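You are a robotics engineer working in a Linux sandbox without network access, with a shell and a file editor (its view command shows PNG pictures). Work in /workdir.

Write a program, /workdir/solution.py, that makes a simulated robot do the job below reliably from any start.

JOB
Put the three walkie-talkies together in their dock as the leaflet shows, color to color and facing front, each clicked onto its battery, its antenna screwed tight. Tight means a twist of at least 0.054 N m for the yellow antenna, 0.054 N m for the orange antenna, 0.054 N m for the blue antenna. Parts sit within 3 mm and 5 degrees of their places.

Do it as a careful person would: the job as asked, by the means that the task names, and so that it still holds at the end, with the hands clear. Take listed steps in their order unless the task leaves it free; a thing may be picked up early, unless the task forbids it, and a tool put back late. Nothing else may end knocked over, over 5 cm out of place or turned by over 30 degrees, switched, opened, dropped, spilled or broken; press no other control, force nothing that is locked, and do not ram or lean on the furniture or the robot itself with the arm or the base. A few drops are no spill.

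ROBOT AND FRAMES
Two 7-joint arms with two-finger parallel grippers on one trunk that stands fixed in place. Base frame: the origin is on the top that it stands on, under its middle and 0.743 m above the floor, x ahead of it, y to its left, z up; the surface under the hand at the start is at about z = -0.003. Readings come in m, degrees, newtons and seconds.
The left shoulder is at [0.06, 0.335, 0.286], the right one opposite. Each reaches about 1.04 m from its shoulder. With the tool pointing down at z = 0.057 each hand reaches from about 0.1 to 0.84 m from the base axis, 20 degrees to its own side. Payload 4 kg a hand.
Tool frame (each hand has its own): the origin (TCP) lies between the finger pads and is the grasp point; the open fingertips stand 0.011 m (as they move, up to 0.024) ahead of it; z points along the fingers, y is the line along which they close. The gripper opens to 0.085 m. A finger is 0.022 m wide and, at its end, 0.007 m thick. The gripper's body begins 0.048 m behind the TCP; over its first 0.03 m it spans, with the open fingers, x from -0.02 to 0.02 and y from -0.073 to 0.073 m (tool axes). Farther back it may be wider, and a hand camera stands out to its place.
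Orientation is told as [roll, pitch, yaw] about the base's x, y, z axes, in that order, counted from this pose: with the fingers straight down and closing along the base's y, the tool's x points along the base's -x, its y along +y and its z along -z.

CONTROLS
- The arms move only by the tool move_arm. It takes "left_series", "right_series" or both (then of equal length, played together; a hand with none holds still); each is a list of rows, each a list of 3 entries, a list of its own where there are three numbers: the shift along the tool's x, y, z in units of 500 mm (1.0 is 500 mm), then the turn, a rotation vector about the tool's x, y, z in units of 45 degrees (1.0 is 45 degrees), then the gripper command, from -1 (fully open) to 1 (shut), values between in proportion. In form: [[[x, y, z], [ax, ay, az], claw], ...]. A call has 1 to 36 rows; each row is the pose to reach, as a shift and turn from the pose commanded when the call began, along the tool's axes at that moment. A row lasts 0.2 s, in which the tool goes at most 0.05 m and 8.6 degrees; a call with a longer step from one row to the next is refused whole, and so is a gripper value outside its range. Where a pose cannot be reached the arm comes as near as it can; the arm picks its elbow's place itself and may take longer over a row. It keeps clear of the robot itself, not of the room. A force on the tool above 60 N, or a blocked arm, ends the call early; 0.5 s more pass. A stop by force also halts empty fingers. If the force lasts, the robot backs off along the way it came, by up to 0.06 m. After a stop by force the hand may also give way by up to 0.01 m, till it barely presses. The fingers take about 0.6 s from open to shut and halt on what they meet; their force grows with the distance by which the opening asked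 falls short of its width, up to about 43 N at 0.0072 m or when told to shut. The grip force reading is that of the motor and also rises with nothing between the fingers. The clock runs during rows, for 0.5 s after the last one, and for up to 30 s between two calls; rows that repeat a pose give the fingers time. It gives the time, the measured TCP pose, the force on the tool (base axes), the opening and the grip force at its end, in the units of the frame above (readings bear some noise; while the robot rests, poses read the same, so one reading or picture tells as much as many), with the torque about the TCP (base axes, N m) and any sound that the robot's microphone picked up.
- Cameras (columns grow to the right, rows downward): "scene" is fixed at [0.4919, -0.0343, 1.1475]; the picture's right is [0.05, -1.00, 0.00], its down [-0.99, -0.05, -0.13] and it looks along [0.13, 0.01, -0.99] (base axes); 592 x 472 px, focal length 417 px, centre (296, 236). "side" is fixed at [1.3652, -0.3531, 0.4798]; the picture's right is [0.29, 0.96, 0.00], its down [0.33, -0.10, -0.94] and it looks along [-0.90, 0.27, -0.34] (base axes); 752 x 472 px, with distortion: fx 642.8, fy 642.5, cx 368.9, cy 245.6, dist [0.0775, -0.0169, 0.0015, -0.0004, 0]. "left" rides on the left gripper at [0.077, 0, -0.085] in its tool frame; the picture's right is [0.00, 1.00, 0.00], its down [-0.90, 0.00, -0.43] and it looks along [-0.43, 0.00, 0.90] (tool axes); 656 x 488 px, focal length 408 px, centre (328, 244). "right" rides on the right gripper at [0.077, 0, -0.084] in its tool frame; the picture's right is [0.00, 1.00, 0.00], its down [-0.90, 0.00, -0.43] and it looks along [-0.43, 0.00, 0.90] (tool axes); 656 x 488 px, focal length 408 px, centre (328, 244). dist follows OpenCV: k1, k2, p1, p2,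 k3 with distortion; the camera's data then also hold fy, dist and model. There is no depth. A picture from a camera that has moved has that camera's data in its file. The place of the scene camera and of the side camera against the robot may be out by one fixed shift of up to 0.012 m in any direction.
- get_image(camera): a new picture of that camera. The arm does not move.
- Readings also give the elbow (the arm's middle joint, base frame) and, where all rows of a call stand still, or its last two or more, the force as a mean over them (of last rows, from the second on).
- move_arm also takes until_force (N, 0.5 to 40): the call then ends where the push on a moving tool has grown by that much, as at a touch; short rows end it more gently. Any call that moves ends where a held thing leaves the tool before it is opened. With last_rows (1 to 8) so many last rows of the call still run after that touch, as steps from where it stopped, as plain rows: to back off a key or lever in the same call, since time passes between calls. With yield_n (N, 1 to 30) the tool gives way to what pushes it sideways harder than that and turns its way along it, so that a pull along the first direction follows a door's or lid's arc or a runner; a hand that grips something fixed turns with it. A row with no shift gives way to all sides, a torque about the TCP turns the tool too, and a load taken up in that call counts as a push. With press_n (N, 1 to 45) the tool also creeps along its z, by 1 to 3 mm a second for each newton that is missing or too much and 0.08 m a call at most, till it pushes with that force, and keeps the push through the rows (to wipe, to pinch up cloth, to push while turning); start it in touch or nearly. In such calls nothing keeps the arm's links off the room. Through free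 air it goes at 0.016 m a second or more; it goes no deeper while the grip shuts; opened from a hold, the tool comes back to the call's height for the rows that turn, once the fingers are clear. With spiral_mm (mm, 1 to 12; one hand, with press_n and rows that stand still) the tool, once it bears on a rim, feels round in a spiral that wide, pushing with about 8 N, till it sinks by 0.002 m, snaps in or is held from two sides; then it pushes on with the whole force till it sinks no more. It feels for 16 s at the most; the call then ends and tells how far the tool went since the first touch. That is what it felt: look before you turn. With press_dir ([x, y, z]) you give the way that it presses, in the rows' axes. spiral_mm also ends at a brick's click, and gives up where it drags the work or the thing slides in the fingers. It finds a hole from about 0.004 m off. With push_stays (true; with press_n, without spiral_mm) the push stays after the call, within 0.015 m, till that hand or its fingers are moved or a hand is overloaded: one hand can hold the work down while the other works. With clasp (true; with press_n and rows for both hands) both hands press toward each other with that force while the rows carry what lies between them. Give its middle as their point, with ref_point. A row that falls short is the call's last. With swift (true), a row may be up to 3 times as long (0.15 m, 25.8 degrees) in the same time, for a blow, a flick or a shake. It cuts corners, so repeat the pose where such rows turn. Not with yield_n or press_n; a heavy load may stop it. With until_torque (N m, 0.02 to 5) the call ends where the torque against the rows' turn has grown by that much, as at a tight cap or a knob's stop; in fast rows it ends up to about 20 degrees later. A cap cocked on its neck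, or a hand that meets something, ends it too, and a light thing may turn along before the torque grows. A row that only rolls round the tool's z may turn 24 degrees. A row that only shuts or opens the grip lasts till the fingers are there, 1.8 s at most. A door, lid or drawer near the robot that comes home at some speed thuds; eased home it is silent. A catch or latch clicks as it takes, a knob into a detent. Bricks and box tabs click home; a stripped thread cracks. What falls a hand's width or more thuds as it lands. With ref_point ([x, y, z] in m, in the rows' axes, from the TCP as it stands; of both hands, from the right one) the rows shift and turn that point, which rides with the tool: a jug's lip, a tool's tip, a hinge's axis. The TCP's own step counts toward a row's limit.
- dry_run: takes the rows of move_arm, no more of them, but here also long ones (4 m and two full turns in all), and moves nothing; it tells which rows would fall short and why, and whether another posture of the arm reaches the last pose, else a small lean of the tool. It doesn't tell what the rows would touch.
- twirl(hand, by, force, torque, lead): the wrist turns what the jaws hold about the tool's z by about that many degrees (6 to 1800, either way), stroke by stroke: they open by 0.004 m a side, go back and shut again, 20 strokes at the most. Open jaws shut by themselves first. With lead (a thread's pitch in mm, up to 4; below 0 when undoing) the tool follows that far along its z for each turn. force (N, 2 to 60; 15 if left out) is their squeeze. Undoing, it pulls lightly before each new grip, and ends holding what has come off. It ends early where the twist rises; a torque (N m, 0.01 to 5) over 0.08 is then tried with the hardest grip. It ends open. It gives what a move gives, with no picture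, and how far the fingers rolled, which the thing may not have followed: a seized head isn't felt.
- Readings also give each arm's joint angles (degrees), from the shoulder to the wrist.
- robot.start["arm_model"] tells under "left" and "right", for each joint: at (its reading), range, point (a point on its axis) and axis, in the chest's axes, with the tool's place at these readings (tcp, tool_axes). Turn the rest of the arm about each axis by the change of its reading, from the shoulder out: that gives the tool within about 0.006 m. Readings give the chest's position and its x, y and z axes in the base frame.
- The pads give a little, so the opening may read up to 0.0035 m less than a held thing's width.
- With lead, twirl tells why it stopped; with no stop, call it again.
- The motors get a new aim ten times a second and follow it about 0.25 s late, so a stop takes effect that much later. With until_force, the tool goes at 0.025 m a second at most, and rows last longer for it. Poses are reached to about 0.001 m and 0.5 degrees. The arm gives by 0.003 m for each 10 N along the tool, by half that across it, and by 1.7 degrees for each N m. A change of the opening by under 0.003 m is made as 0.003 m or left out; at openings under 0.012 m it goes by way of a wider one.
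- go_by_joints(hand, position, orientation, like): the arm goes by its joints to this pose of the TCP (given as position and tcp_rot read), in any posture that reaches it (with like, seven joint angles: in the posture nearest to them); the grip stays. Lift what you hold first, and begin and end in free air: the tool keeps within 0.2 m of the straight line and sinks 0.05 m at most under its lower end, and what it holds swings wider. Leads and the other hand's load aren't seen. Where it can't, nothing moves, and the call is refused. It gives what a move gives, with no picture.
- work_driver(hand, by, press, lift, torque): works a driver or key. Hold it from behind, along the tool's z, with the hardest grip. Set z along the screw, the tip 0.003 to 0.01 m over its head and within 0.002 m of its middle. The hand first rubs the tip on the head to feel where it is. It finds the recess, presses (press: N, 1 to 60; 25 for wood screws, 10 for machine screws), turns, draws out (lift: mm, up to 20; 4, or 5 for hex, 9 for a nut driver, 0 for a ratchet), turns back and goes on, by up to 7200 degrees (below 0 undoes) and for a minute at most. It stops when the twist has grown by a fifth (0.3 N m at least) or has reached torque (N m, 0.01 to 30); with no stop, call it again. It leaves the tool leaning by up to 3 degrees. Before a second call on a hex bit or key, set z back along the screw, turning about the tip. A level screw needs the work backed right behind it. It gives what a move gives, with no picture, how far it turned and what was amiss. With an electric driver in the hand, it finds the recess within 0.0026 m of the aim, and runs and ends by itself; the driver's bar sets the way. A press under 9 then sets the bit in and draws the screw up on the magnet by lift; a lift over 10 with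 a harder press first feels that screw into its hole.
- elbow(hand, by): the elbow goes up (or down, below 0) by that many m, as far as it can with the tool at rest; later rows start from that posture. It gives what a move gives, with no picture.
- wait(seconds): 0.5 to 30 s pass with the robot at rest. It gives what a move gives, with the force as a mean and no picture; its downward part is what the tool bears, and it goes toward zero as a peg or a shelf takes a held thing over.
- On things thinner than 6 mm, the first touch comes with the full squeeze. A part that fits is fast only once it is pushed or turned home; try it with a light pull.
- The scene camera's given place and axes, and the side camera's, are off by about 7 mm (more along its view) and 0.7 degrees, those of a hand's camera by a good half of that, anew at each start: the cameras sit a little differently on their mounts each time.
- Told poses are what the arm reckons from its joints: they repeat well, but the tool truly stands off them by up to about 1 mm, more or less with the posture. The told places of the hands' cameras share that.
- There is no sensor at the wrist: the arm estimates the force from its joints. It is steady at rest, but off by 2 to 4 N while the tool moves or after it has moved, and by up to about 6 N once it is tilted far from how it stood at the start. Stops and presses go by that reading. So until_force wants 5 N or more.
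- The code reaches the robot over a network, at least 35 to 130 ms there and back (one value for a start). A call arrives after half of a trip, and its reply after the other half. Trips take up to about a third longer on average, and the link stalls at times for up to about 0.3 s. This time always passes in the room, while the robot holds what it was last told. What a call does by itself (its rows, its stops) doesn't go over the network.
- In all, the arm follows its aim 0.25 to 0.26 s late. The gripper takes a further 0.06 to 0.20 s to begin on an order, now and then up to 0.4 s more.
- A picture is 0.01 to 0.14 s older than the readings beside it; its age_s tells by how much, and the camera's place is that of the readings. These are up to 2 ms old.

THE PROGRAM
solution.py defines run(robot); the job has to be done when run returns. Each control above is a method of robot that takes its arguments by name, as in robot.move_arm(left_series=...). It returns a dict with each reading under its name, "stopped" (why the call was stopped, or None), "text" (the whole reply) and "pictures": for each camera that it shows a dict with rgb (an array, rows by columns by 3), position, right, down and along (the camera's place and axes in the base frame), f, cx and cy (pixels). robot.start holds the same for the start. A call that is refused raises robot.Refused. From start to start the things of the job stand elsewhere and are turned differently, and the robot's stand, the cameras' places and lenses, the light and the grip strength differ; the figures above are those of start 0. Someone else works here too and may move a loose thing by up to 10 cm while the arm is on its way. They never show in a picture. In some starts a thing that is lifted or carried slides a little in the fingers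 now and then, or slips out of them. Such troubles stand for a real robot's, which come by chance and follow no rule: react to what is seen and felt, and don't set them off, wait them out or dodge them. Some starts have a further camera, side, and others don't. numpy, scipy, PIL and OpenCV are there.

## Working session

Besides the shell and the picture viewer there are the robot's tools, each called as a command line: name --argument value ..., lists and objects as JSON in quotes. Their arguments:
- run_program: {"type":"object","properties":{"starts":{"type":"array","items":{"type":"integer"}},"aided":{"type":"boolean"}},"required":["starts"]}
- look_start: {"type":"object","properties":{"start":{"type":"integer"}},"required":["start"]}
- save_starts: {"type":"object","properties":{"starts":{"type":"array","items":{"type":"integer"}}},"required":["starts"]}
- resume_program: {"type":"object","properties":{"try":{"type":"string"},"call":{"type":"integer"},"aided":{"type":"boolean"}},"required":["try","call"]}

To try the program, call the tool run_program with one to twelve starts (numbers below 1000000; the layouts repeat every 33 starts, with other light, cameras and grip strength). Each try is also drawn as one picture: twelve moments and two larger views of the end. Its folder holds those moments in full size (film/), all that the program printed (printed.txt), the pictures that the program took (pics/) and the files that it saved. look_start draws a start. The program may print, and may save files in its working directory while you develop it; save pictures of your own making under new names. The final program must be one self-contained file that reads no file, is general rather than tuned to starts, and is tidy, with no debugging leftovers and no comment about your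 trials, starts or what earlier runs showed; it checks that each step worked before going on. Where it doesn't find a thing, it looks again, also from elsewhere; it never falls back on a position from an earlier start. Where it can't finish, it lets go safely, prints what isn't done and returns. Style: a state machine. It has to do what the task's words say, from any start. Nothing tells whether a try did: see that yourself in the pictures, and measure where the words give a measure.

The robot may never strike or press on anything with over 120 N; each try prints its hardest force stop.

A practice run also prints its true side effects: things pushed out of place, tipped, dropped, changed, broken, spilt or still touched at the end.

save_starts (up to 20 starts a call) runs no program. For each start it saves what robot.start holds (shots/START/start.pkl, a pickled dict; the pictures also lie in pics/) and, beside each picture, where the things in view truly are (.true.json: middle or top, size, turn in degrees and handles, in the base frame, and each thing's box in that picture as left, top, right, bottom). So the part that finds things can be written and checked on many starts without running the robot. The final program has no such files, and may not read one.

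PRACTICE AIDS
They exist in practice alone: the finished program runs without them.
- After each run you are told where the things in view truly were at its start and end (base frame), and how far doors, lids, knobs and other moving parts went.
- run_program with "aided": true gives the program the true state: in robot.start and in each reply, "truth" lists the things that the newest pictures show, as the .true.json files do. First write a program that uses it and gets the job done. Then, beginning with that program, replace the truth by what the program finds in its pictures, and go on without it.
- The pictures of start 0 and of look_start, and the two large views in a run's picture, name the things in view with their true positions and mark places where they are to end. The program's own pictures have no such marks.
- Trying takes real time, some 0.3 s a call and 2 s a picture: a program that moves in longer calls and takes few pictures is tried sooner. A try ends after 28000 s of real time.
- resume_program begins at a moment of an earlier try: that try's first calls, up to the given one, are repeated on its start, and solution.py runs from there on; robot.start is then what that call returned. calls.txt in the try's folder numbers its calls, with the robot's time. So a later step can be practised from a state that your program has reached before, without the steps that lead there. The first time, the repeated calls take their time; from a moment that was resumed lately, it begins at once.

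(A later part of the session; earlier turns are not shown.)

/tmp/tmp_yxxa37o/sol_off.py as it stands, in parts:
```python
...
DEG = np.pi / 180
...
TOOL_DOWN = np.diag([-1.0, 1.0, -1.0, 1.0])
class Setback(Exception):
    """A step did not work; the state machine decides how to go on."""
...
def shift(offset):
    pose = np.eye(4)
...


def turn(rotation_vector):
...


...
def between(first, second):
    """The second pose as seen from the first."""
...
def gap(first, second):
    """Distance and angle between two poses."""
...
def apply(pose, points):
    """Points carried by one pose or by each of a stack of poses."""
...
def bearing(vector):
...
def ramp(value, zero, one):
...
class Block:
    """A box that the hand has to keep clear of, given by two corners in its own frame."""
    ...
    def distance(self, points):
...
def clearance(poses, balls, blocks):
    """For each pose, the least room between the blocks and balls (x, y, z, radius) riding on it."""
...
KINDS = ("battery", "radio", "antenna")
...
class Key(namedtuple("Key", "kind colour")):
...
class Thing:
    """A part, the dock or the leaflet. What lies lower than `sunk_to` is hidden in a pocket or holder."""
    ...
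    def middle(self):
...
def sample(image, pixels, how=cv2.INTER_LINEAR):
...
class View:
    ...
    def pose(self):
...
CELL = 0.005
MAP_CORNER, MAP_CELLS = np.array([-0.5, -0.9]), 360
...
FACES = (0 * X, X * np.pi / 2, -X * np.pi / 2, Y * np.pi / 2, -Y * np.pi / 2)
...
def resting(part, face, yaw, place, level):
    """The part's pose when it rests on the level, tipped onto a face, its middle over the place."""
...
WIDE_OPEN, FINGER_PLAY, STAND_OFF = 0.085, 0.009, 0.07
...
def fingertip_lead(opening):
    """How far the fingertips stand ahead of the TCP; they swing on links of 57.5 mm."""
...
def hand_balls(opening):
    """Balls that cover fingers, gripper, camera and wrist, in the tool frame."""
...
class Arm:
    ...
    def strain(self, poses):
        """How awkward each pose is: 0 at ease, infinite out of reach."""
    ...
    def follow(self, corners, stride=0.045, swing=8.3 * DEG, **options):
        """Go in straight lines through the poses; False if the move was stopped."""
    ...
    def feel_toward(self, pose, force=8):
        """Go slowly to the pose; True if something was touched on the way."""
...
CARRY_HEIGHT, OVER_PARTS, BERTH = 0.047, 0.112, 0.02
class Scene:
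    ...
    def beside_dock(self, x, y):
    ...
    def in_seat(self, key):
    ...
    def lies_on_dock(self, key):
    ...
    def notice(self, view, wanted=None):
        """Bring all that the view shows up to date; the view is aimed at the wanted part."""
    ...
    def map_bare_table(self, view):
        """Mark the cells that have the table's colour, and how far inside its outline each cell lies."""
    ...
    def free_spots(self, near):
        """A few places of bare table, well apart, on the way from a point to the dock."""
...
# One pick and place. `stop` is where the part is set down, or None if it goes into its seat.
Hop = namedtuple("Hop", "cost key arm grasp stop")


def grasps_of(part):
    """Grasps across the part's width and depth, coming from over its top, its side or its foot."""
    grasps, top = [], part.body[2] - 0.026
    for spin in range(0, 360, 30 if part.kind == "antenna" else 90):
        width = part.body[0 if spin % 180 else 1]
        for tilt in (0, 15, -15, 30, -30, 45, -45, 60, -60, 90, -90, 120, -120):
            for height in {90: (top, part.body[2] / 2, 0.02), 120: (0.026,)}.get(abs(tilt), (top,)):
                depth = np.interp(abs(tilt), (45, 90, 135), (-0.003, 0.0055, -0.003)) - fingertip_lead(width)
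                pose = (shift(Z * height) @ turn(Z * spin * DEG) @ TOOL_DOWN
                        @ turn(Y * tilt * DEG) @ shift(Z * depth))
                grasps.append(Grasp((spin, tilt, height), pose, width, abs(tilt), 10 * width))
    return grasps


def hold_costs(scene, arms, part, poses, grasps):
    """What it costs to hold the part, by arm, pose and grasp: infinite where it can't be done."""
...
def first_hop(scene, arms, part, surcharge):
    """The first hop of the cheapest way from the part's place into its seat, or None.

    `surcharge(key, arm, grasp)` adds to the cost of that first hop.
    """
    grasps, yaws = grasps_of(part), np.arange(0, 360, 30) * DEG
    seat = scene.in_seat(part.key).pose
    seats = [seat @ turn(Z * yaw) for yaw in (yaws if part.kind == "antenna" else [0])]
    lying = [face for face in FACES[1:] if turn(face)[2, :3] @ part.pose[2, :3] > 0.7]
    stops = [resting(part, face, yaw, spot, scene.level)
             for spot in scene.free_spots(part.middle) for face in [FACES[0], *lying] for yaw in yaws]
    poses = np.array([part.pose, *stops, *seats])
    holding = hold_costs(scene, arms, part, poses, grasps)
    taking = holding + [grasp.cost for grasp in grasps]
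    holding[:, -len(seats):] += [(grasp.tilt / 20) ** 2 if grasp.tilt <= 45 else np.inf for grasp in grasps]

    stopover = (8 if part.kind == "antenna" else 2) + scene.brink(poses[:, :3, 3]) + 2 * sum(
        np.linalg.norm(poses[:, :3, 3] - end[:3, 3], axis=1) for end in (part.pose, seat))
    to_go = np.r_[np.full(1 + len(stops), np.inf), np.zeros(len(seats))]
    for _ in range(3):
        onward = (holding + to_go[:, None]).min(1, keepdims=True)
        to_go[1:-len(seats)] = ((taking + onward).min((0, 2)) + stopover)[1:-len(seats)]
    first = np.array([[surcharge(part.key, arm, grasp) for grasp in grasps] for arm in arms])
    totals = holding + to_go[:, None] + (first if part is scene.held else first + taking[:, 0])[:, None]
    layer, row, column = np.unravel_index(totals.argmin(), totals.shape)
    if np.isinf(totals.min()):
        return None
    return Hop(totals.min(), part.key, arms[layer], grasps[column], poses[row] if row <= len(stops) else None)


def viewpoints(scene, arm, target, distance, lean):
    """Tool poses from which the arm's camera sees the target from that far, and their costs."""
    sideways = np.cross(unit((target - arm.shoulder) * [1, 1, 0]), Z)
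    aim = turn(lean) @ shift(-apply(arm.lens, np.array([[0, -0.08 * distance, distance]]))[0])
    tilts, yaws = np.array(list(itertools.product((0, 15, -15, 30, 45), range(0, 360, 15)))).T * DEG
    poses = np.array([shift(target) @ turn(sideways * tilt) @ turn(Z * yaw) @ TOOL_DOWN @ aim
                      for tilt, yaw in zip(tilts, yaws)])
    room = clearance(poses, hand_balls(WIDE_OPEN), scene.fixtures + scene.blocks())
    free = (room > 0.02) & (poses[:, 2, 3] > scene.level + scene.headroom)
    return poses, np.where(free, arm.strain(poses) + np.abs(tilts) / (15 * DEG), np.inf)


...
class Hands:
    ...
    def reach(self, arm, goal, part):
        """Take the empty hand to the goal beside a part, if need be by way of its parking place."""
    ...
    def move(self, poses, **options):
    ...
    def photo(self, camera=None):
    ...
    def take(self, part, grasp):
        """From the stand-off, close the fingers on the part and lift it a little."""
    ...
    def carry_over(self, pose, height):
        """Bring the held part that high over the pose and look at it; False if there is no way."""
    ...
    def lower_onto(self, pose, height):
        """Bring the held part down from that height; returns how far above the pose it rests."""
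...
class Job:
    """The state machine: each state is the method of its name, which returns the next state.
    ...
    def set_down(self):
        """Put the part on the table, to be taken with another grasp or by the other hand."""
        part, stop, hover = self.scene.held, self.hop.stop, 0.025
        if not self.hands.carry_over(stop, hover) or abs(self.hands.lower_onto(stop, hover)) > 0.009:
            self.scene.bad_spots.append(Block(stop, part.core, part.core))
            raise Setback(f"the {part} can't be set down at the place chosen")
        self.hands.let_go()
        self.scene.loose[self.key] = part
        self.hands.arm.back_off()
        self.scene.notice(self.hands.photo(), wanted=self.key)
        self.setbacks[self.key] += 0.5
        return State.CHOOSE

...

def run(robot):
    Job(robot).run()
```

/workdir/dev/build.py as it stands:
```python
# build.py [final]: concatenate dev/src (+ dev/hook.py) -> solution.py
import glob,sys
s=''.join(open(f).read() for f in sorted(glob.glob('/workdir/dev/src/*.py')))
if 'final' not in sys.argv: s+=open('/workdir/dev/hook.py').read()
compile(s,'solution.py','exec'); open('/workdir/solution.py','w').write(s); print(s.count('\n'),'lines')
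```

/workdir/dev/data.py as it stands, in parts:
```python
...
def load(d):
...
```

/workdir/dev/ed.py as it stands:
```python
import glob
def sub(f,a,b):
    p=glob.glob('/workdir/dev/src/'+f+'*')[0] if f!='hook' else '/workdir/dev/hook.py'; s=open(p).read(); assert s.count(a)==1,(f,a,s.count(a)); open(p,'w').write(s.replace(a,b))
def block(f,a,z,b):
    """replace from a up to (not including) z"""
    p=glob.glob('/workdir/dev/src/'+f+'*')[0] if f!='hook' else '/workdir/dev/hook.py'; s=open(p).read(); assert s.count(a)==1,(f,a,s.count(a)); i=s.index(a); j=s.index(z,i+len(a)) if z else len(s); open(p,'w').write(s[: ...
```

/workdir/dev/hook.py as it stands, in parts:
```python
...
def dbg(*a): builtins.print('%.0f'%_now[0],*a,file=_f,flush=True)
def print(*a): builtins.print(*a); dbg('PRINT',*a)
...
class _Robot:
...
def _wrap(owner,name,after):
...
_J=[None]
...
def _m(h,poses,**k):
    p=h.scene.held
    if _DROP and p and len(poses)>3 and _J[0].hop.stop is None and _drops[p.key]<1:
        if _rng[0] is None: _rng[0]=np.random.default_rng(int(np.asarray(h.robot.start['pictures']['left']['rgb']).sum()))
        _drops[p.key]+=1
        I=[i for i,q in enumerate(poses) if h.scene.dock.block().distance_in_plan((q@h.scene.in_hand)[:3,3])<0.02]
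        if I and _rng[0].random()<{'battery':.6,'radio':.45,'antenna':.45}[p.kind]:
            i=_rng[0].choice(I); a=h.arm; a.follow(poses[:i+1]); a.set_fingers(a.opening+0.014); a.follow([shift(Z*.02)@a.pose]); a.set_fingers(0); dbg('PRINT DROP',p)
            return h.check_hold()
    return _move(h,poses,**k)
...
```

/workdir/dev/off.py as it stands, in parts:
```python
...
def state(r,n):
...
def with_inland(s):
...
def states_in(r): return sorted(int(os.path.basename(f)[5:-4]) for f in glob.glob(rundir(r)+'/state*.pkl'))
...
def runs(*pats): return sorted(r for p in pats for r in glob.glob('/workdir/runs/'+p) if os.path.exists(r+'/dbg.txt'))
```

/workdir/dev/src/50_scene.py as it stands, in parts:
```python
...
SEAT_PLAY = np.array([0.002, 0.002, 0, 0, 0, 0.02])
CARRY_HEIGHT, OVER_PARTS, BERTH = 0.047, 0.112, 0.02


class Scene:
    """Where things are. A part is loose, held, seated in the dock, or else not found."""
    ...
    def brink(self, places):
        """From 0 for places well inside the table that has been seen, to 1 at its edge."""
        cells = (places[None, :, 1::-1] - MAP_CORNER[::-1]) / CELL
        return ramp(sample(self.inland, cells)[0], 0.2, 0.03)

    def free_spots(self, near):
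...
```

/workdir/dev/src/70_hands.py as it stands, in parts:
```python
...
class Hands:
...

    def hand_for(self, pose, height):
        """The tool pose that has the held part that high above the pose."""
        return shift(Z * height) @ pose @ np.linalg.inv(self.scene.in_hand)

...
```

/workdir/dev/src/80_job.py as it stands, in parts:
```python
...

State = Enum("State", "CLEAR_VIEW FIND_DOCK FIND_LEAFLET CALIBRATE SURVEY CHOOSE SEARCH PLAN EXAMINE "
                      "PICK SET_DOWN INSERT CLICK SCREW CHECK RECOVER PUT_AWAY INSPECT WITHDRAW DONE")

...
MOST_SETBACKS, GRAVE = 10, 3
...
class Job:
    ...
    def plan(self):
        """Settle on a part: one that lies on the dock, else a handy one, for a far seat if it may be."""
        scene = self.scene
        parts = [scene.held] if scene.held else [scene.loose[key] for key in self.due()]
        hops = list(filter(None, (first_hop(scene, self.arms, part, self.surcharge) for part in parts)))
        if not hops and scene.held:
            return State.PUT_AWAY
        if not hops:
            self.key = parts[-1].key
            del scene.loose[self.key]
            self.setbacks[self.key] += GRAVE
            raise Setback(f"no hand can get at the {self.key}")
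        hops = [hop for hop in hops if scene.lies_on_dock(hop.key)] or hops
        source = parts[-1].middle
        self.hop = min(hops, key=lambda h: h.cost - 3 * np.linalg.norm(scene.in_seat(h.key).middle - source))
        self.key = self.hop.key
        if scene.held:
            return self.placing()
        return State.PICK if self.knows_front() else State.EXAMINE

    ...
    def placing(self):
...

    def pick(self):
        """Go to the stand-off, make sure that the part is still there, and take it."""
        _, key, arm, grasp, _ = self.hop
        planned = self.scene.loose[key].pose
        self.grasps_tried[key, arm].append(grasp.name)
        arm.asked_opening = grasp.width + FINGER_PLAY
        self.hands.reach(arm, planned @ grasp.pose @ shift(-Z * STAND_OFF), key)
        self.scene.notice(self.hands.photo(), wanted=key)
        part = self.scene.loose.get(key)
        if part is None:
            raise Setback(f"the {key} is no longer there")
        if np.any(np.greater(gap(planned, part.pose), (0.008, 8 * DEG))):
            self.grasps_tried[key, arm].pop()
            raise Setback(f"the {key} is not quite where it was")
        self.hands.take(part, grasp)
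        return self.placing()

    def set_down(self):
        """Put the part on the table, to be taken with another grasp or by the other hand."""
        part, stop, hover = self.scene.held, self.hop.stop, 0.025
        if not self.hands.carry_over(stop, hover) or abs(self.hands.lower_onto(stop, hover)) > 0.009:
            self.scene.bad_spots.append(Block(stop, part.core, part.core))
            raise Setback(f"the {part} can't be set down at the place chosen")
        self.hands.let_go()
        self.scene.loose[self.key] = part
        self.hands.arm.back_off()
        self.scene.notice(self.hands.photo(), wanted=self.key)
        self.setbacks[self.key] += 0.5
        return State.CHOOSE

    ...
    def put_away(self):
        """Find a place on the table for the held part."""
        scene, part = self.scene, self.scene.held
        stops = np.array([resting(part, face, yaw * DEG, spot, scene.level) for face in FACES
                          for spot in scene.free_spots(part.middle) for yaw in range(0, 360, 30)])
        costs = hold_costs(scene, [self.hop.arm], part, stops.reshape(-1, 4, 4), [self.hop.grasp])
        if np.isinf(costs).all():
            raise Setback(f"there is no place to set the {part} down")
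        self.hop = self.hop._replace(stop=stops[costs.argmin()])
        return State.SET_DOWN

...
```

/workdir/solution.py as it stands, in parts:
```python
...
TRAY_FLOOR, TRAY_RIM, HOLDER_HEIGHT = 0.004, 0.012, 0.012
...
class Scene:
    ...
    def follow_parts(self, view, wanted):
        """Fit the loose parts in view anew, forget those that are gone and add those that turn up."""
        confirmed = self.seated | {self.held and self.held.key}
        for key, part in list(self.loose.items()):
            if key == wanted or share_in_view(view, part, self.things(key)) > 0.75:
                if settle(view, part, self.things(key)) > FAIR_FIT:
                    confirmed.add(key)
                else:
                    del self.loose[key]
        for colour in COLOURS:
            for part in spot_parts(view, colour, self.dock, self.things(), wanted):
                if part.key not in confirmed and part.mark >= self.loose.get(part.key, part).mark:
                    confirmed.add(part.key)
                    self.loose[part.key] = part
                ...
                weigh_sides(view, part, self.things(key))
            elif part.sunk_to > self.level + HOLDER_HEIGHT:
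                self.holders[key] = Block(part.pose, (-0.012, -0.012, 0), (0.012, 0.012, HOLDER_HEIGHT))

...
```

```bash
cd /workdir && cat dev/src/30_finding.py
```

```text
# ---------------------------------------------------------------- finding things

CELL = 0.005
MAP_CORNER, MAP_CELLS = np.array([-0.5, -0.9]), 360


def map_points(height):
    cells = np.moveaxis(np.indices((MAP_CELLS, MAP_CELLS)), 0, -1)
    return np.insert(MAP_CORNER + CELL * cells, 2, height, axis=-1)


def plan_view(view, image, height):
    """The image laid onto a level of the map (rows along x), and where the view shows that."""
    pixels = view.project(map_points(height))
    return sample(image, pixels), view.shows(pixels)


def spot_dock(view, seated):
    """The likeliest place of the dock, a dark top with three labels in a row, and its score."""
    rgb, shown = plan_view(view, view.rgb, DOCK_HEIGHT)
    rgb = cv2.GaussianBlur(rgb, (0, 0), 0.8) / np.percentile(view.light[::4, ::4], 85)
    (red, green, blue), light = cv2.split(rgb), rgb.max(-1)
    maps = {"yellow": ramp(green - blue - np.abs(red - green), -0.05, 0.3) ** 2,
            "orange": ramp(red - green - np.abs(green - blue), -0.05, 0.15) ** 2,
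            "blue": ramp(blue - red, -0.05, 0.25) ** 2,
            "dark": ramp(light, 0.65, 0.15), "grey": ramp(light, 0.9, 0.45)}
    maps = {name: np.pad(np.log(np.where(shown, value, 0.2) + 0.02), 30, constant_values=-4)
            for name, value in maps.items()}
    pockets = {colour: colour if ("battery", colour) in seated else "dark" for colour in COLOURS}
    probes = [probe for colour, x in POCKET_X.items() for side in (-1, 1)
              for probe in ((colour, x + side * 0.017, -0.033), (pockets[colour], x + side * 0.012, 0.0),
                            ("grey", x + side * 0.022, 0.034), ("grey", x + side * 0.039, -0.025))]
    best = -np.inf, None
    for yaw in np.arange(0, 360, 3) * DEG:
        score = 0
        for name, x, y in probes:
            row, column = 30 + np.round(turn(Z * yaw)[:2, :2] @ [x, y] / CELL).astype(int)
            score = score + maps[name][row:row + MAP_CELLS, column:column + MAP_CELLS]
        if score.max() > best[0]:
            place = MAP_CORNER + CELL * np.array(np.unravel_index(score.argmax(), score.shape))
            best = score.max(), shift([*place, DOCK_HEIGHT]) @ turn(Z * yaw)
    return np.exp(best[0] / len(probes)), Thing("dock", pose=best[1])


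def labels_match(view, dock, others):
    """Whether the dock's labels, if any are in view, bear its place out; the pockets all look alike."""
    finishes, numbers = stencil(view, dock, others)
    labels = [view.paint[colour][(finishes == colour)[numbers]] for colour in COLOURS]
    return max((label.mean() for label in labels if len(label) > 150), default=1) > 0.2


def calibrate_camera(arm, views, dock):
    """Fit the dock and the mounting of the arm's camera, and take its white from the dock's grey."""
    if len(views) < 3:
        return False
    for count in range(1, len(views) + 1):
        refine(dock, views[:count], [], [0.01, 0.01, 0.01, 0, 0, 0.05], (24, 8, 3),
               lens_leeway=[0.003, 0.003, 0.004, 0.006, 0.006, 0.006])
    if np.percentile([grade(view, dock, []) for view in views], 25) < GOOD_FIT:
        raise DockMoved("the views of the dock do not agree")
    finishes, numbers = stencil(views[0], dock)
    white = np.median(views[0].rgb[(finishes == "grey")[numbers]], axis=0) * arm.white * [1.03, 1, 0.97]
    arm.white = np.float32(white / white.mean())
    return True


def common_points(first, second):
    """Points of texture that both views show, placed where their rays meet."""
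    sift = cv2.SIFT_create()
    (spots, looks), (other_spots, other_looks) = (
        sift.detectAndCompute(view.grey, ~view.fingers) for view in (first, second))
    if not spots or not other_spots:
        return np.zeros((0, 3))
    matches = cv2.BFMatcher(crossCheck=True).match(looks, other_looks)
    rays = first.rays([spots[match.queryIdx].pt for match in matches])
    other_rays = second.rays([other_spots[match.trainIdx].pt for match in matches])
    baseline, across = second.pose[:3, 3] - first.pose[:3, 3], np.cross(rays, other_rays)
    depth = dot(np.cross(baseline, other_rays), across) / (dot(across, across) + 1e-9)
    met = (np.abs(unit(across) @ baseline) < 0.003) & (depth > 0.15)
    return first.pose[:3, 3] + rays[met] * depth[met, None]


def spot_leaflet(points, level):
    """The leaning board that the points show, and how far it may be off sideways; or None."""
    points = points[(points[:, 2] > level + 0.02) & (points[:, 2] < level + LEAFLET_HEIGHT)]
    best, random = np.zeros(len(points), bool), np.random.default_rng(0)
    for _ in range(1500 if len(points) > 20 else 0):
        first, second, third = random.choice(points, 3, replace=False)
        normal, offsets = unit(np.cross(second - first, third - first)), points - first
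        near = (np.abs(offsets @ normal) < 0.004) & (np.linalg.norm(offsets, axis=1) < 0.4)
        if 0.4 < abs(normal[2]) < 0.6 and np.sum(near & (points[:, 2] > level + 0.1)) > 6:
            best = max(best, near, key=np.sum)
    if best.sum() < 20:
        return None, np.inf
    middle = points[best].mean(0)
    normal = np.linalg.svd(points[best] - middle, full_matrices=False)[2][2]
    frame = shift([*middle[:2], level]) @ turn(Z * (bearing(normal * normal[2]) + np.pi / 2))
    left, right = np.sort((points[best] - middle) @ frame[:3, 0])[[1, -2]]
    pose = frame @ shift([(left + right) / 2, LEAFLET_RUN * (level - middle[2]), 0])
    return Thing("leaflet", pose=pose), abs(LEAFLET_HALF - 0.02 - (right - left) / 2)


# The turns that leave a part standing or tip it onto one of its sides.
FACES = (0 * X, X * np.pi / 2, -X * np.pi / 2, Y * np.pi / 2, -Y * np.pi / 2)
# Turns that leave it leaning on something.
LEANS = [turn(Z * way * DEG)[:3, 0] * lean * DEG for lean in (22, 45, 68, 110) for way in range(0, 360, 45)]
PAINT_AREA = {"battery": (5e-4, 9e-3), "radio": (5e-4, 12e-3), "antenna": (5e-5, 2e-3)}
# Leeways for `refine`.
AT_REST = np.array([0.01, 0.01, 0.0015, 0.002, 0.002, 0.3])
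ASKEW = np.array([0.01, 0.01, 0.01, 0.2, 0.2, 0.3])
GOOD_FIT, FAIR_FIT = 0.68, 0.62


def resting(part, face, yaw, place, level):
    """The part's pose when it rests on the level, tipped onto a face, its middle over the place."""
    pose = turn(Z * yaw) @ turn(face) @ shift(-part.core)
    return shift([*place[:2], level + np.abs(pose[2, :3]) @ part.body / 2]) @ pose


def largest_patch(view, colour, done):
    """The largest patch of a colour outside the mask `done`, as a mask."""
    mask = np.uint8((view.paint[colour] > 0.7) & ~done)
    mask = cv2.morphologyEx(mask, cv2.MORPH_OPEN, np.ones((3, 3), np.uint8))
    mask = cv2.morphologyEx(mask, cv2.MORPH_CLOSE, np.ones((7, 7), np.uint8))
    count, labels, stats, _ = cv2.connectedComponentsWithStats(mask)
    return labels == (1 + stats[1:, cv2.CC_STAT_AREA].argmax() if count > 1 else -1)


def ways_to_rest(part, place, level, faces):
    """The part on each of the faces at every yaw; an antenna lies, stands or is stuck in its holder."""
    yaws = np.arange(0, 360, 20) * DEG
    if part.kind != "antenna":
        return [part.at(resting(part, face, yaw, place, level)) for face in faces for yaw in yaws]
    tipped = [face for face in faces if unit(face)[0] > 0.9]
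    return ([part.at(resting(part, face, yaw, place, level)) for face in tipped for yaw in yaws]
            + [Thing(*part.key, shift([*place[:2], level]), level + sunk) for sunk in (0, HOLDER_HEIGHT)])


def likeliest(view, evidence, ways, count):
    """The ways of resting whose drawings suit the evidence best, each slid to where it does."""
    part, play = ways[0], 12
    every = int(np.ceil(view.focal / np.linalg.norm(part.middle - view.pose[:3, 3]) / 500))
    evidence = np.pad(evidence[::every, ::every], ((play, play), (play, play), (0, 0)))
    worth = {part.colour: (1, 0), "dark": (0, 0.7), "print": (-0.4, 0.4)}

    def slide(guess):
        finishes, numbers = stencil(view, guess)
        numbers = numbers[::every, ::every] % FINGERS
        left, top, width, height = cv2.boundingRect(numbers)
        if width == 0:
            return -np.inf
        pattern = np.float32([worth.get(finish, (0, 0)) for finish in finishes[:numbers.max() + 1]])
        _, score, _, spot = cv2.minMaxLoc(cv2.matchTemplate(
            evidence[top:top + height + 2 * play, left:left + width + 2 * play],
            pattern[numbers[top:top + height, left:left + width]], cv2.TM_CCORR))
        pixel = view.project(guess.middle) + (np.array(spot) - play) * every
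        guess.pose = shift(view.on_level(pixel, guess.middle[2]) - guess.middle) @ guess.pose
        return score

    return sorted(ways, key=slide)[-count:]


def fit_near(view, thing, others, leeway, offsets=((0, 0, 0),)):
    """The best of the fits begun at these offsets from the thing's place, and its grade."""
    fits = [thing.at(shift(offset) @ thing.pose) for offset in offsets]
    for fit in fits:
        refine(fit, [view], others, leeway, (24, 8, 4, 3))
    return max(((fit, grade(view, fit, others)) for fit in fits), key=lambda graded: graded[1])


def settle(view, part, others):
    """Fit a resting part to the view; one that lay level is let lean only if that is much better."""
    spinning = part.kind == "antenna" and part.pose[2, 2] > 0.9
    refine(part, [view], others, ASKEW if part.leans else AT_REST * [1, 1, 1, 1, 1, not spinning])
    mark = grade(view, part, others)
    if 0.5 < mark < 0.78:
        askew = part.at(part.pose)
        refine(askew, [view], others, ASKEW, (10, 6, 4, 3))
        if grade(view, askew, others) > mark + 0.1:
            part.pose, mark = askew.pose, grade(view, askew, others)
    mark -= 0.05 * part.leans
    part.mark = max(part.mark, mark)
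    return mark


def guesses(view, patch, evidence, colour, dock, wanted):
    """Parts that the patch of colour might be; only the wanted one is tried leaning, too."""
    centre, top = np.argwhere(patch).mean(0)[::-1], dock.pose[2, 3]
    on_dock = dock.block().distance(view.on_level(centre, top + 0.02)) < 0.021
    level = top if on_dock else top - DOCK_HEIGHT + TRAY_FLOOR
    place = view.on_level(centre, level + 0.025)
    distance = np.linalg.norm(place - view.pose[:3, 3])
    for kind, (least, most) in PAINT_AREA.items():
        if least < patch.sum() * (distance / view.focal) ** 2 < most and distance < 0.6:
            yield from likeliest(view, evidence, ways_to_rest(Thing(kind, colour), place, level, FACES), 5)
            if wanted == (kind, colour):
                part = Thing(kind, colour, sunk_to=top if on_dock else -np.inf)
                ways = ways_to_rest(part, place, level - 0.02 * on_dock, LEANS)
                yield from likeliest(view, evidence, ways, 12)


def spot_parts(view, colour, dock, known, wanted):
    """The parts of a colour that the view shows besides the known things."""
    known, done = list(known), np.zeros(view.fingers.shape, bool)
    for _ in range(6):
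        finishes, numbers = stencil(view, dock, [thing for thing in known if thing is not dock])
        done |= cv2.dilate(np.uint8(np.isin(finishes, ("hidden", colour)))[numbers], np.ones((7, 7))) > 0
        patch = largest_patch(view, colour, done)
        if patch.sum() < 50:
            return
        evidence = np.dstack([view.paint[colour], view.paint["dark"]]) * 2 - 1
        evidence = np.minimum(evidence, np.dstack([~done, numbers == 0])) * (view.fingers == 0)[..., None]
        fits = [(settle(view, guess, known), guess)
                for guess in guesses(view, patch, evidence, colour, dock, wanted)
                if agreement(view, guess, known) > 0.45]
        mark, part = max(fits, key=lambda fit: fit[0], default=(0, None))
        if mark > GOOD_FIT and share_in_view(view, part, known) > 0.75:
            known.append(part)
            yield part
        else:
            done |= patch


def fittings_seen(view, part, others):
    """The area of the part's labels, keys and knobs that is seen, less that which is missed."""
    finishes, numbers = stencil(view, part, others)
    fittings = np.uint8(np.isin(finishes, ("dark", "print")))[numbers]
    body = np.zeros_like(numbers)
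    fill(body, cv2.convexHull(np.float32(view.project(apply(part.pose, part.pieces[0].corners)))), 1)
    beside = (cv2.dilate(fittings & ~body, np.ones((15, 15), np.uint8)) > 0) & (numbers == 0)
    backdrop = np.percentile(view.light[beside], 60) if beside.any() else 1.0
    inside = cv2.erode(fittings, np.ones((4, 4), np.uint8)) > 0
    seen = np.where(body[inside], 1 - view.paint[part.colour][inside] - view.paint["glare"][inside] / 2,
                    ramp(view.light[inside] / backdrop, 0.8, 0.55))
    return np.sum(2 * seen - 1) * (np.linalg.norm(part.middle - view.pose[:3, 3]) / view.focal) ** 2


def weigh_sides(view, part, others):
    """Count the view's vote on which way round the part is, and turn it the winning way."""
    poses = [part.pose @ shift(part.core) @ turn(axis * np.pi) @ shift(-part.core)
             for axis in (0 * X, X, Y, Z)]
    votes = part.votes + [fittings_seen(view, part.at(pose), others) for pose in poses]
    part.pose, part.votes = poses[votes.argmax()], votes[np.arange(4) ^ votes.argmax()]
```

```bash
cd /workdir && cp -r dev/src dev/src_run027 && cat > /tmp/e1.py <<'EOF'
from ed import *
sub('60','''        for tilt in (0, 15, -15, 30, -30, 45, -45, 60, -60, 90, -90, 120, -120):
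            for height in {90: (top, part.body[2] / 2, 0.02), 120: (0.026,)}.get(abs(tilt), (top,)):
''','''        for tilt in sorted(range(-120, 121, 15), key=abs):
            for height in heights.get(abs(tilt), (top,)):
''')
sub('60','''    grasps, top = [], part.body[2] - 0.026
''','''    grasps, top = [], part.body[2] - 0.026
    heights = {90: (top, part.body[2] / 2, 0.02), 105: (0.022,), 120: (0.026,)}
''')
sub('60','''def viewpoints(''','''def way_out(scene, arms, part):
    """The arm, its pose with both fingertips on the part, and a short slide toward the open."""
    blocks, spins = scene.fixtures + scene.blocks(part.key), np.array([turn(Z * yaw) for yaw in YAWS])
    ends = part.middle + DRAG_LENGTH * spins[:, :3, 0]
    crowding = sum(np.exp(-np.min([block.distance(ends) for block in group], axis=0) / 0.05)
                   for group in (scene.fixtures, scene.blocks(part.key)))
    slide = shift(ends[crowding.argmin()] - part.middle)
    top = shift(part.middle + Z * np.min(part.body / 2 / np.maximum(np.abs(part.pose[2, :3]), 0.1)))
    tools = np.array([top @ turn(spin[:3, 0] * lean * DEG) @ turn(Z * bearing(part.pose[:3, 2])) @ spins
                      for spin in spins for lean in (5, 20, 35)]).reshape(-1, 4, 4)
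    tools = tools @ TOOL_DOWN @ shift(-Z * fingertip_lead(DRAG_SPREAD))
    stages = np.array([tools, slide @ tools, tools @ shift(-Z * STAND_OFF)])
    free = clearance(stages, hand_balls(DRAG_SPREAD), blocks).min(0) > 0
    common = np.where(free, 4 * tools[:, 2, 2] + np.abs(tools[:, :3, 1] @ part.pose[:3, 2]), np.inf)
    costs = np.array([common + arm.strain(stages).max(0) for arm in arms])
    layer, row = np.unravel_index(costs.argmin(), costs.shape)
    return np.isfinite(costs.min()) and (arms[layer], tools[row], slide)


def viewpoints(''')
sub('60','''Hop = namedtuple("Hop", "cost key arm grasp stop")
''','''Hop = namedtuple("Hop", "cost key arm grasp stop")
YAWS = np.arange(0, 360, 30) * DEG
DRAG_LENGTH, DRAG_SPREAD = 0.05, 0.012
''')
sub('60','''    grasps, yaws = grasps_of(part), np.arange(0, 360, 30) * DEG
    seat = scene.in_seat(part.key).pose
    seats = [seat @ turn(Z * yaw) for yaw in (yaws if''','''    grasps, seat = grasps_of(part), scene.in_seat(part.key).pose
    seats = [seat @ turn(Z * yaw) for yaw in (YAWS if''')
sub('60','*lying] for yaw in yaws]','*lying] for yaw in YAWS]')
EOF
dev/py /tmp/e1.py && cat > /tmp/mc.py <<'EOF'
from off import *
from multiprocessing import Pool
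def job(r):
    rng=np.random.default_rng(1); out=[]
    st=states_in(r)
    for n in st:
        s,arms=state(r,n)
        if len(s.seated)==7 and not s.held: break
    else: return out
    with_inland(s); seated=set(s.seated)
    for i in range(36):
        kind=KINDS[i%3]; p=Thing(kind,'blue'); s.seated={k for k in seated if KINDS.index(k.kind)<=i%3}-{p.key}
        while True:
            spot=s.beside_dock(rng.uniform(-.22,.22),rng.uniform(-.15,.2))
            p.pose=resting(p,FACES[rng.choice([1,2] if kind=='antenna' else [1,2,1,2,3])],rng.uniform(0,6.28),spot,s.level)
            pts=apply(p.pose,np.array(list(itertools.product(*np.linspace(p.low,p.high,3).T))))
            if min(b.distance(pts).min() for b in s.fixtures+s.blocks(p.key))>0: break
        G=grasps_of(p); res=None; hit=0
        for k in range(6):
            if np.isfinite(hold_costs(s,arms,p,p.pose[None],G)).any(): res=k; break
            w=way_out(s,arms,p)
            if not w: res='noway%d'%k; break
            b0=s.bare[tuple(((p.middle[:2]-MAP_CORNER)/CELL).round().astype(int))]
            p.pose=w[2]@p.pose
            pts=apply(p.pose,np.array(list(itertools.product(*np.linspace(p.low,p.high,3).T))))
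            hit|=min(b.distance(pts).min() for b in s.fixtures+s.blocks(p.key))<-.005
            hit|=2*(b0 and not s.bare[tuple(((p.middle[:2]+w[2][:2,3]*.5-MAP_CORNER)/CELL).round().astype(int))])
        out.append((kind,res,int(hit),r[-12:],between(s.dock.pose,shift(spot))[:2,3],between(s.dock.pose,shift(p.middle))[:2,3]))
    return out
R=sum(Pool(12).map(job,runs('025*','023*')),[])
for k in KINDS: print(k,Counter((x[1],x[2]) for x in R if x[0]==k))
for x in [x for x in R if x[1] is None or isinstance(x[1],str)][:25]: print(x)
EOF
nproc; time dev/py /tmp/mc.py
```

```text
2
battery Counter({(0, 0): 266, (1, 0): 6, (1, 2): 4})
radio Counter({(0, 0): 266, (1, 0): 6, (1, 2): 3, (2, 2): 1})
antenna Counter({(0, 0): 244, (1, 0): 24, (1, 2): 6, (2, 0): 1, (2, 1): 1})
real	2m2.120s
user	3m59.953s
sys	0m0.926s
```

```bash
cd /workdir && cat > /tmp/e2.py <<'EOF'
from ed import *
block('60','def way_out(','def viewpoints(','''def dragging_pose(scene, arms, part, slide):
    """An arm, and its pose with both fingertips on the part, that has room to make the slide."""
    top = shift(part.middle + Z * np.min(part.body / 2 / np.maximum(np.abs(part.pose[2, :3]), 0.1)))
    tips = turn(Z * bearing(part.pose[:3, 2])) @ TOOL_DOWN @ shift(-Z * fingertip_lead(DRAG_SPREAD))
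    tools = np.concatenate([top @ turn(axis * lean * DEG) @ SPINS @ tips
                            for axis in SPINS[:, :3, 0] for lean in (5, 20, 35)])
    stages = np.array([tools, slide @ tools, shift(Z * STAND_OFF) @ tools])
    room = clearance(stages, hand_balls(DRAG_SPREAD), scene.fixtures + scene.blocks(part.key)).min(0)
    common = 4 * tools[:, 2, 2] + np.abs(tools[:, :3, 1] @ part.pose[:3, 2]) + ramp(room, 0.015, 0)
    costs = np.where(room > 0, [common + arm.strain(stages).max(0) for arm in arms], np.inf)
    if np.isinf(costs.min()):
        raise Setback(f"no hand can get at the {part}")
    layer, row = np.unravel_index(costs.argmin(), costs.shape)
    return arms[layer], tools[row]


''')
sub('60','''YAWS = np.arange(0, 360, 30) * DEG
DRAG_LENGTH, DRAG_SPREAD = 0.05, 0.012
''','''DRAG_SPREAD = 0.012
''')
sub('60','''    seats = [seat @ turn(Z * yaw) for yaw in (YAWS if part.kind == "antenna" else [0])]''','''    seats = seat @ SPINS if part.kind == "antenna" else [seat]''')
sub('50','''CARRY_HEIGHT, OVER_PARTS, BERTH = 0.047, 0.112, 0.02
''','''CARRY_HEIGHT, OVER_PARTS, BERTH = 0.047, 0.112, 0.02
YAWS = np.arange(0, 360, 30) * DEG
SPINS = np.array([turn(Z * yaw) for yaw in YAWS])
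''')
sub('50','''        cells = (places[None, :, 1::-1] - MAP_CORNER[::-1]) / CELL
        return ramp(sample(self.inland, cells)[0], 0.2, 0.03)
''','''        return ramp(read_map(self.inland, places), 0.2, 0.03)

    def way_out(self, part):
        """A short slide that takes the part away from what stands round it, but not over a tray's rim."""
        slides, bare = 0.05 * SPINS[:, :3, 0], cv2.blur(np.float32(self.bare), (9, 9))
        crowding = sum(np.exp(-np.min([block.distance(part.middle + slides) for block in blocks], 0) / 0.05)
                       for blocks in (self.fixtures, self.blocks(part.key)))
        rim = np.abs(read_map(bare, part.middle + 1.5 * slides) - (read_map(bare, part.middle[None]) > 0.3))
        return shift(slides[np.argmin(crowding + 0.4 * rim)])
''')
sub('30','''def plan_view(''','''def read_map(chart, places):
    return sample(chart, (places[None, :, 1::-1] - MAP_CORNER[::-1]) / CELL)[0]


def plan_view(''')
sub('80','''for spot in scene.free_spots(part.middle) for yaw in range(0, 360, 30)])''','''for spot in scene.free_spots(part.middle) for yaw in YAWS])''')
sub('80','''resting(part, face, yaw * DEG, spot, scene.level) for face in FACES''','''resting(part, face, yaw, spot, scene.level) for face in FACES''')
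sub('80','''SEARCH PLAN EXAMINE "
                      "PICK''','''SEARCH PLAN EXAMINE "
                      "DRAG_OUT PICK''')
sub('80','''        if not hops and scene.held:
            return State.PUT_AWAY
        if not hops:
            self.key = parts[-1].key
            del scene.loose[self.key]
            self.setbacks[self.key] += GRAVE
            raise Setback(f"no hand can get at the {self.key}")
''','''        if not hops:
            self.key = parts[-1].key
            return State.PUT_AWAY if scene.held else State.DRAG_OUT
''')
block('80','    def pick(self):','    def set_down(','''    def approach(self, arm, stand_off, part):
        """Go to the stand-off and look; False if the part does not lie quite as it was thought to."""
        planned = part.pose
        self.hands.reach(arm, stand_off, part)
        self.scene.notice(self.hands.photo(), wanted=part.key)
        if part.key not in self.scene.loose:
            raise Setback(f"the {part} is no longer there")
        return np.all(np.less(gap(planned, self.scene.loose[part.key].pose), (0.008, 8 * DEG)))

    def drag_out(self):
        """Slide a part that lies too tight to be grasped into the open; it is then looked for anew."""
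        scene, part = self.scene, self.scene.loose[self.key]
        self.setbacks[self.key] += GRAVE / 2
        try:
            slide = scene.way_out(part)
            arm, touch = dragging_pose(scene, self.arms, part, slide)
            arm.asked_opening = DRAG_SPREAD
            if self.approach(arm, shift(Z * STAND_OFF) @ touch, part):
                self.hands.drag(touch, slide)
        finally:
            scene.loose.pop(self.key, None)
        return State.CHOOSE

    def pick(self):
        """Make sure that the part is still there, and take it."""
        _, key, arm, grasp, _ = self.hop
        part = self.scene.loose[key]
        self.grasps_tried[key, arm].append(grasp.name)
        arm.asked_opening = grasp.width + FINGER_PLAY
        if not self.approach(arm, part.pose @ grasp.pose @ shift(-Z * STAND_OFF), part):
            self.grasps_tried[key, arm].pop()
            raise Setback(f"the {key} is not quite where it was")
        self.hands.take(self.scene.loose[key], grasp)
        return self.placing()

''')
sub('70','''    def hand_for(''','''    def drag(self, touch, slide):
        """Come down until the fingertips touch, and make the slide with a light push."""
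        arm = self.arm
        if not arm.feel_toward(shift(-Z * 0.015) @ touch, 6) or gap(arm.pose, touch)[0] > 0.012:
            raise Setback("the fingertips did not come down on the part")
        arm.follow([slide @ arm.pose], stride=0.005, press_n=5, press_dir=(-arm.pose[2, :3]).tolist())
        self.move([shift(Z * STAND_OFF) @ arm.pose], stride=0.015)

    def hand_for(''')
EOF
dev/py /tmp/e2.py && grep -n "def dragging_pose" -A3 dev/src/60_plan.py && grep -n "def viewpoints" dev/src/60_plan.py && grep -n "def set_down" dev/src/80_job.py; cat dev/ed.py
```

```text
76:def dragging_pose(scene, arms, part, slide):
77-    """An arm, and its pose with both fingertips on the part, that has room to make the slide."""
78-    top = shift(part.middle + Z * np.min(part.body / 2 / np.maximum(np.abs(part.pose[2, :3]), 0.1)))
79-    tips = turn(Z * bearing(part.pose[:3, 2])) @ TOOL_DOWN @ shift(-Z * fingertip_lead(DRAG_SPREAD))
92:def viewpoints(scene, arm, target, distance, lean):
270:    def set_down(self):
import glob
def sub(f,a,b):
    p=glob.glob('/workdir/dev/src/'+f+'*')[0] if f!='hook' else '/workdir/dev/hook.py'; s=open(p).read(); assert s.count(a)==1,(f,a,s.count(a)); open(p,'w').write(s.replace(a,b))
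def block(f,a,z,b):
    """replace from a up to (not including) z"""
    p=glob.glob('/workdir/dev/src/'+f+'*')[0] if f!='hook' else '/workdir/dev/hook.py'; s=open(p).read(); assert s.count(a)==1,(f,a,s.count(a)); i=s.index(a); j=s.index(z,i+len(a)) if z else len(s); open(p,'w').write(s[:i]+b+s[j:])
```

```bash
cd /workdir && cat > /tmp/e3.py <<'EOF'
from ed import *
sub('60','''    if np.isinf(costs.min()):
        raise Setback(f"no hand can get at the {part}")
    layer, row = np.unravel_index(costs.argmin(), costs.shape)
    return arms[layer], tools[row]
''','''    layer, row = np.unravel_index(costs.argmin(), costs.shape)
    return arms[layer] if np.isfinite(costs.min()) else None, tools[row]
''')
sub('60','''"""An arm, and its pose with both fingertips on the part, that has room to make the slide."""''','''"""The arm that has room to make the slide, or None, and its pose with the fingertips on the part."""''')
block('80','''        self.setbacks[self.key] += GRAVE / 2
        try:''','    def pick(self):','''        slide = scene.way_out(part)
        arm, touch = dragging_pose(scene, self.arms, part, slide)
        self.setbacks[self.key] += 1 if arm else GRAVE
        if arm is None:
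            del scene.loose[self.key]
            raise Setback(f"no hand can get at the {part}")
        arm.asked_opening = DRAG_SPREAD
        if self.approach(arm, shift(Z * STAND_OFF) @ touch, part):
            print(f"The {part} lies too tight to be grasped; it is slid out.")
            del scene.loose[self.key]
            self.hands.drag(touch, slide)
        return State.CHOOSE

''')
sub('80','''        if not self.hands.carry_over(stop, hover) or abs(self.hands.lower_onto(stop, hover)) > 0.009:
''','''        tolerance = 0.009 if stop[2, 2] > 0.7 else 0.018
        if not self.hands.carry_over(stop, hover) or abs(self.hands.lower_onto(stop, hover)) > tolerance:
''')
sub('hook','''def run(robot):
    try: Job(_Robot(robot)).run()
''','''_RESUME=[]; _DRAG=False; _hop=first_hop; _dragged=set(); _dropped=set()
def first_hop(s,arms,p,*a):
    if _DRAG and p.key in _dropped and p.key not in _dragged and p is not s.held and not s.lies_on_dock(p.key) and p.pose[2,2]<.7: return None
    return _hop(s,arms,p,*a)
_wrap(Hands,'drag',lambda r,dt,h,t,s: (_dragged.add(_J[0].key),dbg(' dragged',s[:3,3]*1000,'lean',t[:3,2]*57)))
def _resume(j):
    def th(t):
        if t: x=Thing(*t[:4]); x.votes,x.mark=t[4:6]; return x
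    d=min((pickle.load(open(f,'rb')) for f in _RESUME),key=lambda d:sum(gap(a.pose,b['pose'])[0] for a,b in zip(j.hands.arms,d['arms'])))
    s,c=j.scene,d['scene']; s.dock,s.leaflet,s.table_tint,s.headroom=th(c['dock']),th(c['leaflet']),c['tint'],c['headroom']
    s.loose={t.key:t for t in map(th,c['loose'])}; s.seated={Key(*k) for k in c['seated']}; j.finished=set(s.seated)
    s.fixtures=[Block(p,-h,h) for p,h in c['fix']]; s.holders={Key(*k):Block(p,-h,h) for k,(p,h) in c['holders'].items()}
    s.bare=np.unpackbits(c['bare'])[:MAP_CELLS**2].reshape(MAP_CELLS,-1)>0
    for a,b in zip(j.hands.arms,d['arms']):
        a.lens_error,a.white,a.fence,a.asked_opening=b['lens_error'],b['white'],s.fixtures[3:],b['asked_opening']
        if a.side==d['active']: j.hands.arm=a
    j.arms=[a for a in j.hands.arms if a.side in d['cal']]; s.map_bare_table(j.hands.photo()); return State.CHOOSE
def run(robot):
    if _RESUME: Job.clear_view=_resume
    try: Job(_Robot(robot)).run()
''')
sub('hook',"dbg('PRINT DROP',p)","dbg('PRINT DROP',p); _dropped.add(p.key)")
EOF
dev/py /tmp/e3.py && cat > /tmp/pn3.py <<'EOF'
from off import *
cases=pickle.load(open('/tmp/cases.pkl','rb'))
for r,n,key in cases:
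    key=Key(*key)
    n=min(states_in(r),key=lambda m:abs(m-n)); s,arms=state(r,n); with_inland(s)
    p=s.loose[key]; h=first_hop(s,arms,p,lambda *a:0)
    sl=s.way_out(p); a,t=dragging_pose(s,arms,p,sl)
    print(r[-12:],n,key,'in dock',between(s.dock.pose,shift(p.middle))[:3,3],h and (h.arm.side,h.grasp.name[:2]),'slide',sl[:3,3]@s.dock.pose[:3,:3],a and a.side,t[:3,2]@s.dock.pose[:3,:3],t[:3,0]@s.dock.pose[:3,:3])
EOF
dev/py /tmp/pn3.py
```

```text
026_start183 237 yellow battery in dock [-0.09 -0.01  0.  ] None slide [ 0.01 -0.05  0.  ] left [ 0.09  0.01 -1.  ] [-0.03  1.    0.01]
026_start187 509 yellow radio in dock [ 0.07  0.22 -0.03] None slide [0.05 0.01 0.  ] right [-0.22  0.26 -0.94] [-0.19 -0.96 -0.22]
026_start187 516 orange antenna in dock [ 0.02 -0.    0.01] None slide [ 0.01 -0.05  0.  ] None [ 0.06 -0.07 -1.  ] [ 0.   -1.    0.07]
026_start188 493 blue antenna in dock [-0.   -0.    0.01] None slide [ 0.01 -0.05  0.  ] left [ 0.08  0.02 -1.  ] [-0.87 -0.48 -0.08]
026_start193 173 orange battery in dock [-0.01 -0.02  0.02] None slide [-0.   -0.05  0.  ] left [-0.07  0.05 -1.  ] [-0.37 -0.93 -0.02]
026_start194 136 blue battery in dock [ 0.02  0.17 -0.03] None slide [0.05 0.02 0.  ] right [-0.04  0.08 -1.  ] [-0.   -1.   -0.08]
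026_start195 265 orange radio in dock [0.   0.06 0.01] None slide [0.02 0.04 0.  ] right [ 0.09  0.   -1.  ] [1.   0.04 0.09]
027_start187 293 yellow radio in dock [-0.06  0.13 -0.02] None slide [0.05 0.01 0.  ] right [-0.32  0.11 -0.94] [ 0.92 -0.21 -0.34]
027_start188 262 orange radio in dock [ 0.02  0.08 -0.01] None slide [0.05 0.01 0.  ] left [-0.08 -0.02 -1.  ] [-0.99 -0.11  0.09]
027_start188 406 yellow antenna in dock [-0.15 -0.01 -0.02] ('right', (90, 105)) slide [-0.05  0.01  0.  ] right [ 0.08  0.02 -1.  ] [-0.99 -0.14 -0.09]
027_start193 461 blue antenna in dock [ 0.01  0.04 -0.03] None slide [0.01 0.05 0.  ] None [ 0.06 -0.06 -1.  ] [ 0.15 -0.99  0.07]
027_start194 482 yellow antenna in dock [-0.11  0.11 -0.03] ('right', (270, -75)) slide [ 0.05 -0.    0.  ] right [ 0.01  0.09 -1.  ] [0.16 0.98 0.09]
027_start198 490 yellow antenna in dock [-0.16  0.04 -0.03] None slide [-0.04 -0.03  0.  ] right [ 0.33 -0.1  -0.94] [ 0.13 -0.98  0.15]
027_start202 486 blue antenna in dock [-0.06  0.15 -0.03] None slide [0.05 0.02 0.  ] right [-0.56  0.12 -0.82] [ 0.29 -0.9  -0.33]
```

```bash
cd /workdir && cat > /tmp/e4.py <<'EOF'
from ed import *
sub('50','''        rim = np.abs(read_map(bare, part.middle + 1.5 * slides) - (read_map(bare, part.middle[None]) > 0.3))
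        return shift(slides[np.argmin(crowding + 0.4 * rim)])
''','''        on_table = np.minimum(read_map(bare, part.middle[None]), read_map(bare, part.middle + 1.5 * slides))
        return shift(slides[np.argmin(crowding - 0.5 * on_table)])
''')
sub('50',"what stands round it, but not over a tray's rim.","what stands round it, but not against a tray.")
sub('50','''            elif part.sunk_to > self.level + HOLDER_HEIGHT:''','''            elif HOLDER_HEIGHT < part.sunk_to - self.level < 2 * HOLDER_HEIGHT:''')
EOF
dev/py /tmp/e4.py && dev/py /tmp/pn3.py | grep 027 | cut -c1-130; python3 dev/build.py; sed -i "s#^_RESUME=\[\]#_RESUME=['/workdir/runs/027_start202/state486.pkl','/workdir/runs/027_start188/state262.pkl','/workdir/runs/027_start187/state293.pkl']#" solution.py; grep -n "^_RESUME\|^_DROP" solution.py
```

```text
027_start187 293 yellow radio in dock [-0.06  0.13 -0.02] None slide [0.05 0.01 0.  ] right [-0.32  0.11 -0.94] [ 0.92 -0.21 -0.34
027_start188 262 orange radio in dock [ 0.02  0.08 -0.01] None slide [0.05 0.01 0.  ] left [-0.08 -0.02 -1.  ] [-0.99 -0.11  0.09]
027_start188 406 yellow antenna in dock [-0.15 -0.01 -0.02] ('right', (90, 105)) slide [-0.05  0.01  0.  ] right [ 0.08  0.02 -1. 
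027_start193 461 blue antenna in dock [ 0.01  0.04 -0.03] None slide [0.01 0.05 0.  ] None [ 0.06 -0.06 -1.  ] [ 0.15 -0.99  0.07]
027_start194 482 yellow antenna in dock [-0.11  0.11 -0.03] ('right', (270, -75)) slide [ 0.05 -0.    0.  ] right [ 0.01  0.09 -1.
027_start198 490 yellow antenna in dock [-0.16  0.04 -0.03] None slide [-0.04 -0.03  0.  ] right [ 0.33 -0.1  -0.94] [ 0.13 -0.98 
027_start202 486 blue antenna in dock [-0.06  0.15 -0.03] None slide [0.05 0.02 0.  ] right [-0.56  0.12 -0.82] [ 0.29 -0.9  -0.33
2041 lines
2008:_DROP=False; _drops=Counter(); _move=Hands.move
2020:_RESUME=['/workdir/runs/027_start202/state486.pkl','/workdir/runs/027_start188/state262.pkl','/workdir/runs/027_start187/state293.pkl']; _DRAG=False; _hop=first_hop; _dragged=set(); _dropped=set()
```

resume_program --try "runs/027_start202" --call 486 --aided true

```text
start 202: the program crashed; ended at 823 s after 0 calls; force stops 0; side effects: none; picture: runs/028_start202/film.png
truly, at the start (base frame, m): yellow battery middle [0.627, -0.223, 0.03], turned 133.0 degrees; orange battery middle [0.565, -0.281, 0.03], turned 133.0 degrees; blue battery middle [0.674, -0.158, 0.03], turned 123.0 degrees; yellow walkie-talkie middle [0.211, 0.136, 0.043], turned 132.0 degrees; yellow antenna middle [0.744, -0.223, 0.034], turned 133.0 degrees; orange walkie-talkie middle [0.234, 0.237, 0.043], turned 132.0 degrees; orange antenna middle [0.682, -0.281, 0.034], turned 133.0 degrees; blue walkie-talkie middle [0.337, 0.25, 0.043], turned 132.0 degrees; blue antenna middle [0.62, -0.339, 0.034], turned 133.0 degrees; walkie-talkie leaflet middle [0.438, -0.473, 0.125], turned 123.0 degrees; walkie-talkie dock middle [0.405, -0.076, 0.014], turned 132.0 degrees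; battery tray middle [0.651, -0.248, 0.001], turned 133.0 degrees
truly, at the end (base frame, m): yellow battery middle [0.464, -0.141, 0.04], turned 131.0 degrees; orange battery middle [0.405, -0.076, 0.04], turned 131.0 degrees; blue battery middle [0.347, -0.01, 0.04], turned 132.0 degrees; yellow walkie-talkie middle [0.464, -0.141, 0.111], turned 131.0 degrees; yellow antenna middle [0.474, -0.153, 0.184], turned -137.0 degrees; orange walkie-talkie middle [0.405, -0.076, 0.111], turned 131.0 degrees; orange antenna middle [0.415, -0.087, 0.184], turned 145.0 degrees; blue walkie-talkie middle [0.347, -0.01, 0.111], turned 132.0 degrees; blue antenna middle [0.325, -0.239, 0.0], turned 154.0 degrees; walkie-talkie dock middle [0.405, -0.076, 0.014], turned 132.0 degrees; battery tray middle [0.651, -0.248, 0.001], turned 133.0 degrees; walkie-talkie leaflet middle [0.438, -0.473, 0.125], turned 123.0 degrees
sim 0 real 814 cpu 1
Traceback (most recent call last):
  File "solution.py", line 2039, in run
    try: Job(_Robot(robot)).run()
         ~~~^^^^^^^^^^^^^^^
  File "solution.py", line 1523, in __init__
    self.robot, self.hands = robot, Hands(robot)
                                    ~~~~~^^^^^^^
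  File "solution.py", line 1301, in __init__
    self.arms = [Arm(robot, side) for side in ("left", "right")]
                 ~~~^^^^^^^^^^^^^
  File "solution.py", line 801, in __init__
    self.lens = between(self.pose, camera_pose(robot.start["pictures"][side]))
                                               ~~~~~~~~~~~~~~~~~~~~~~~^^^^^^
KeyError: 'left'
```

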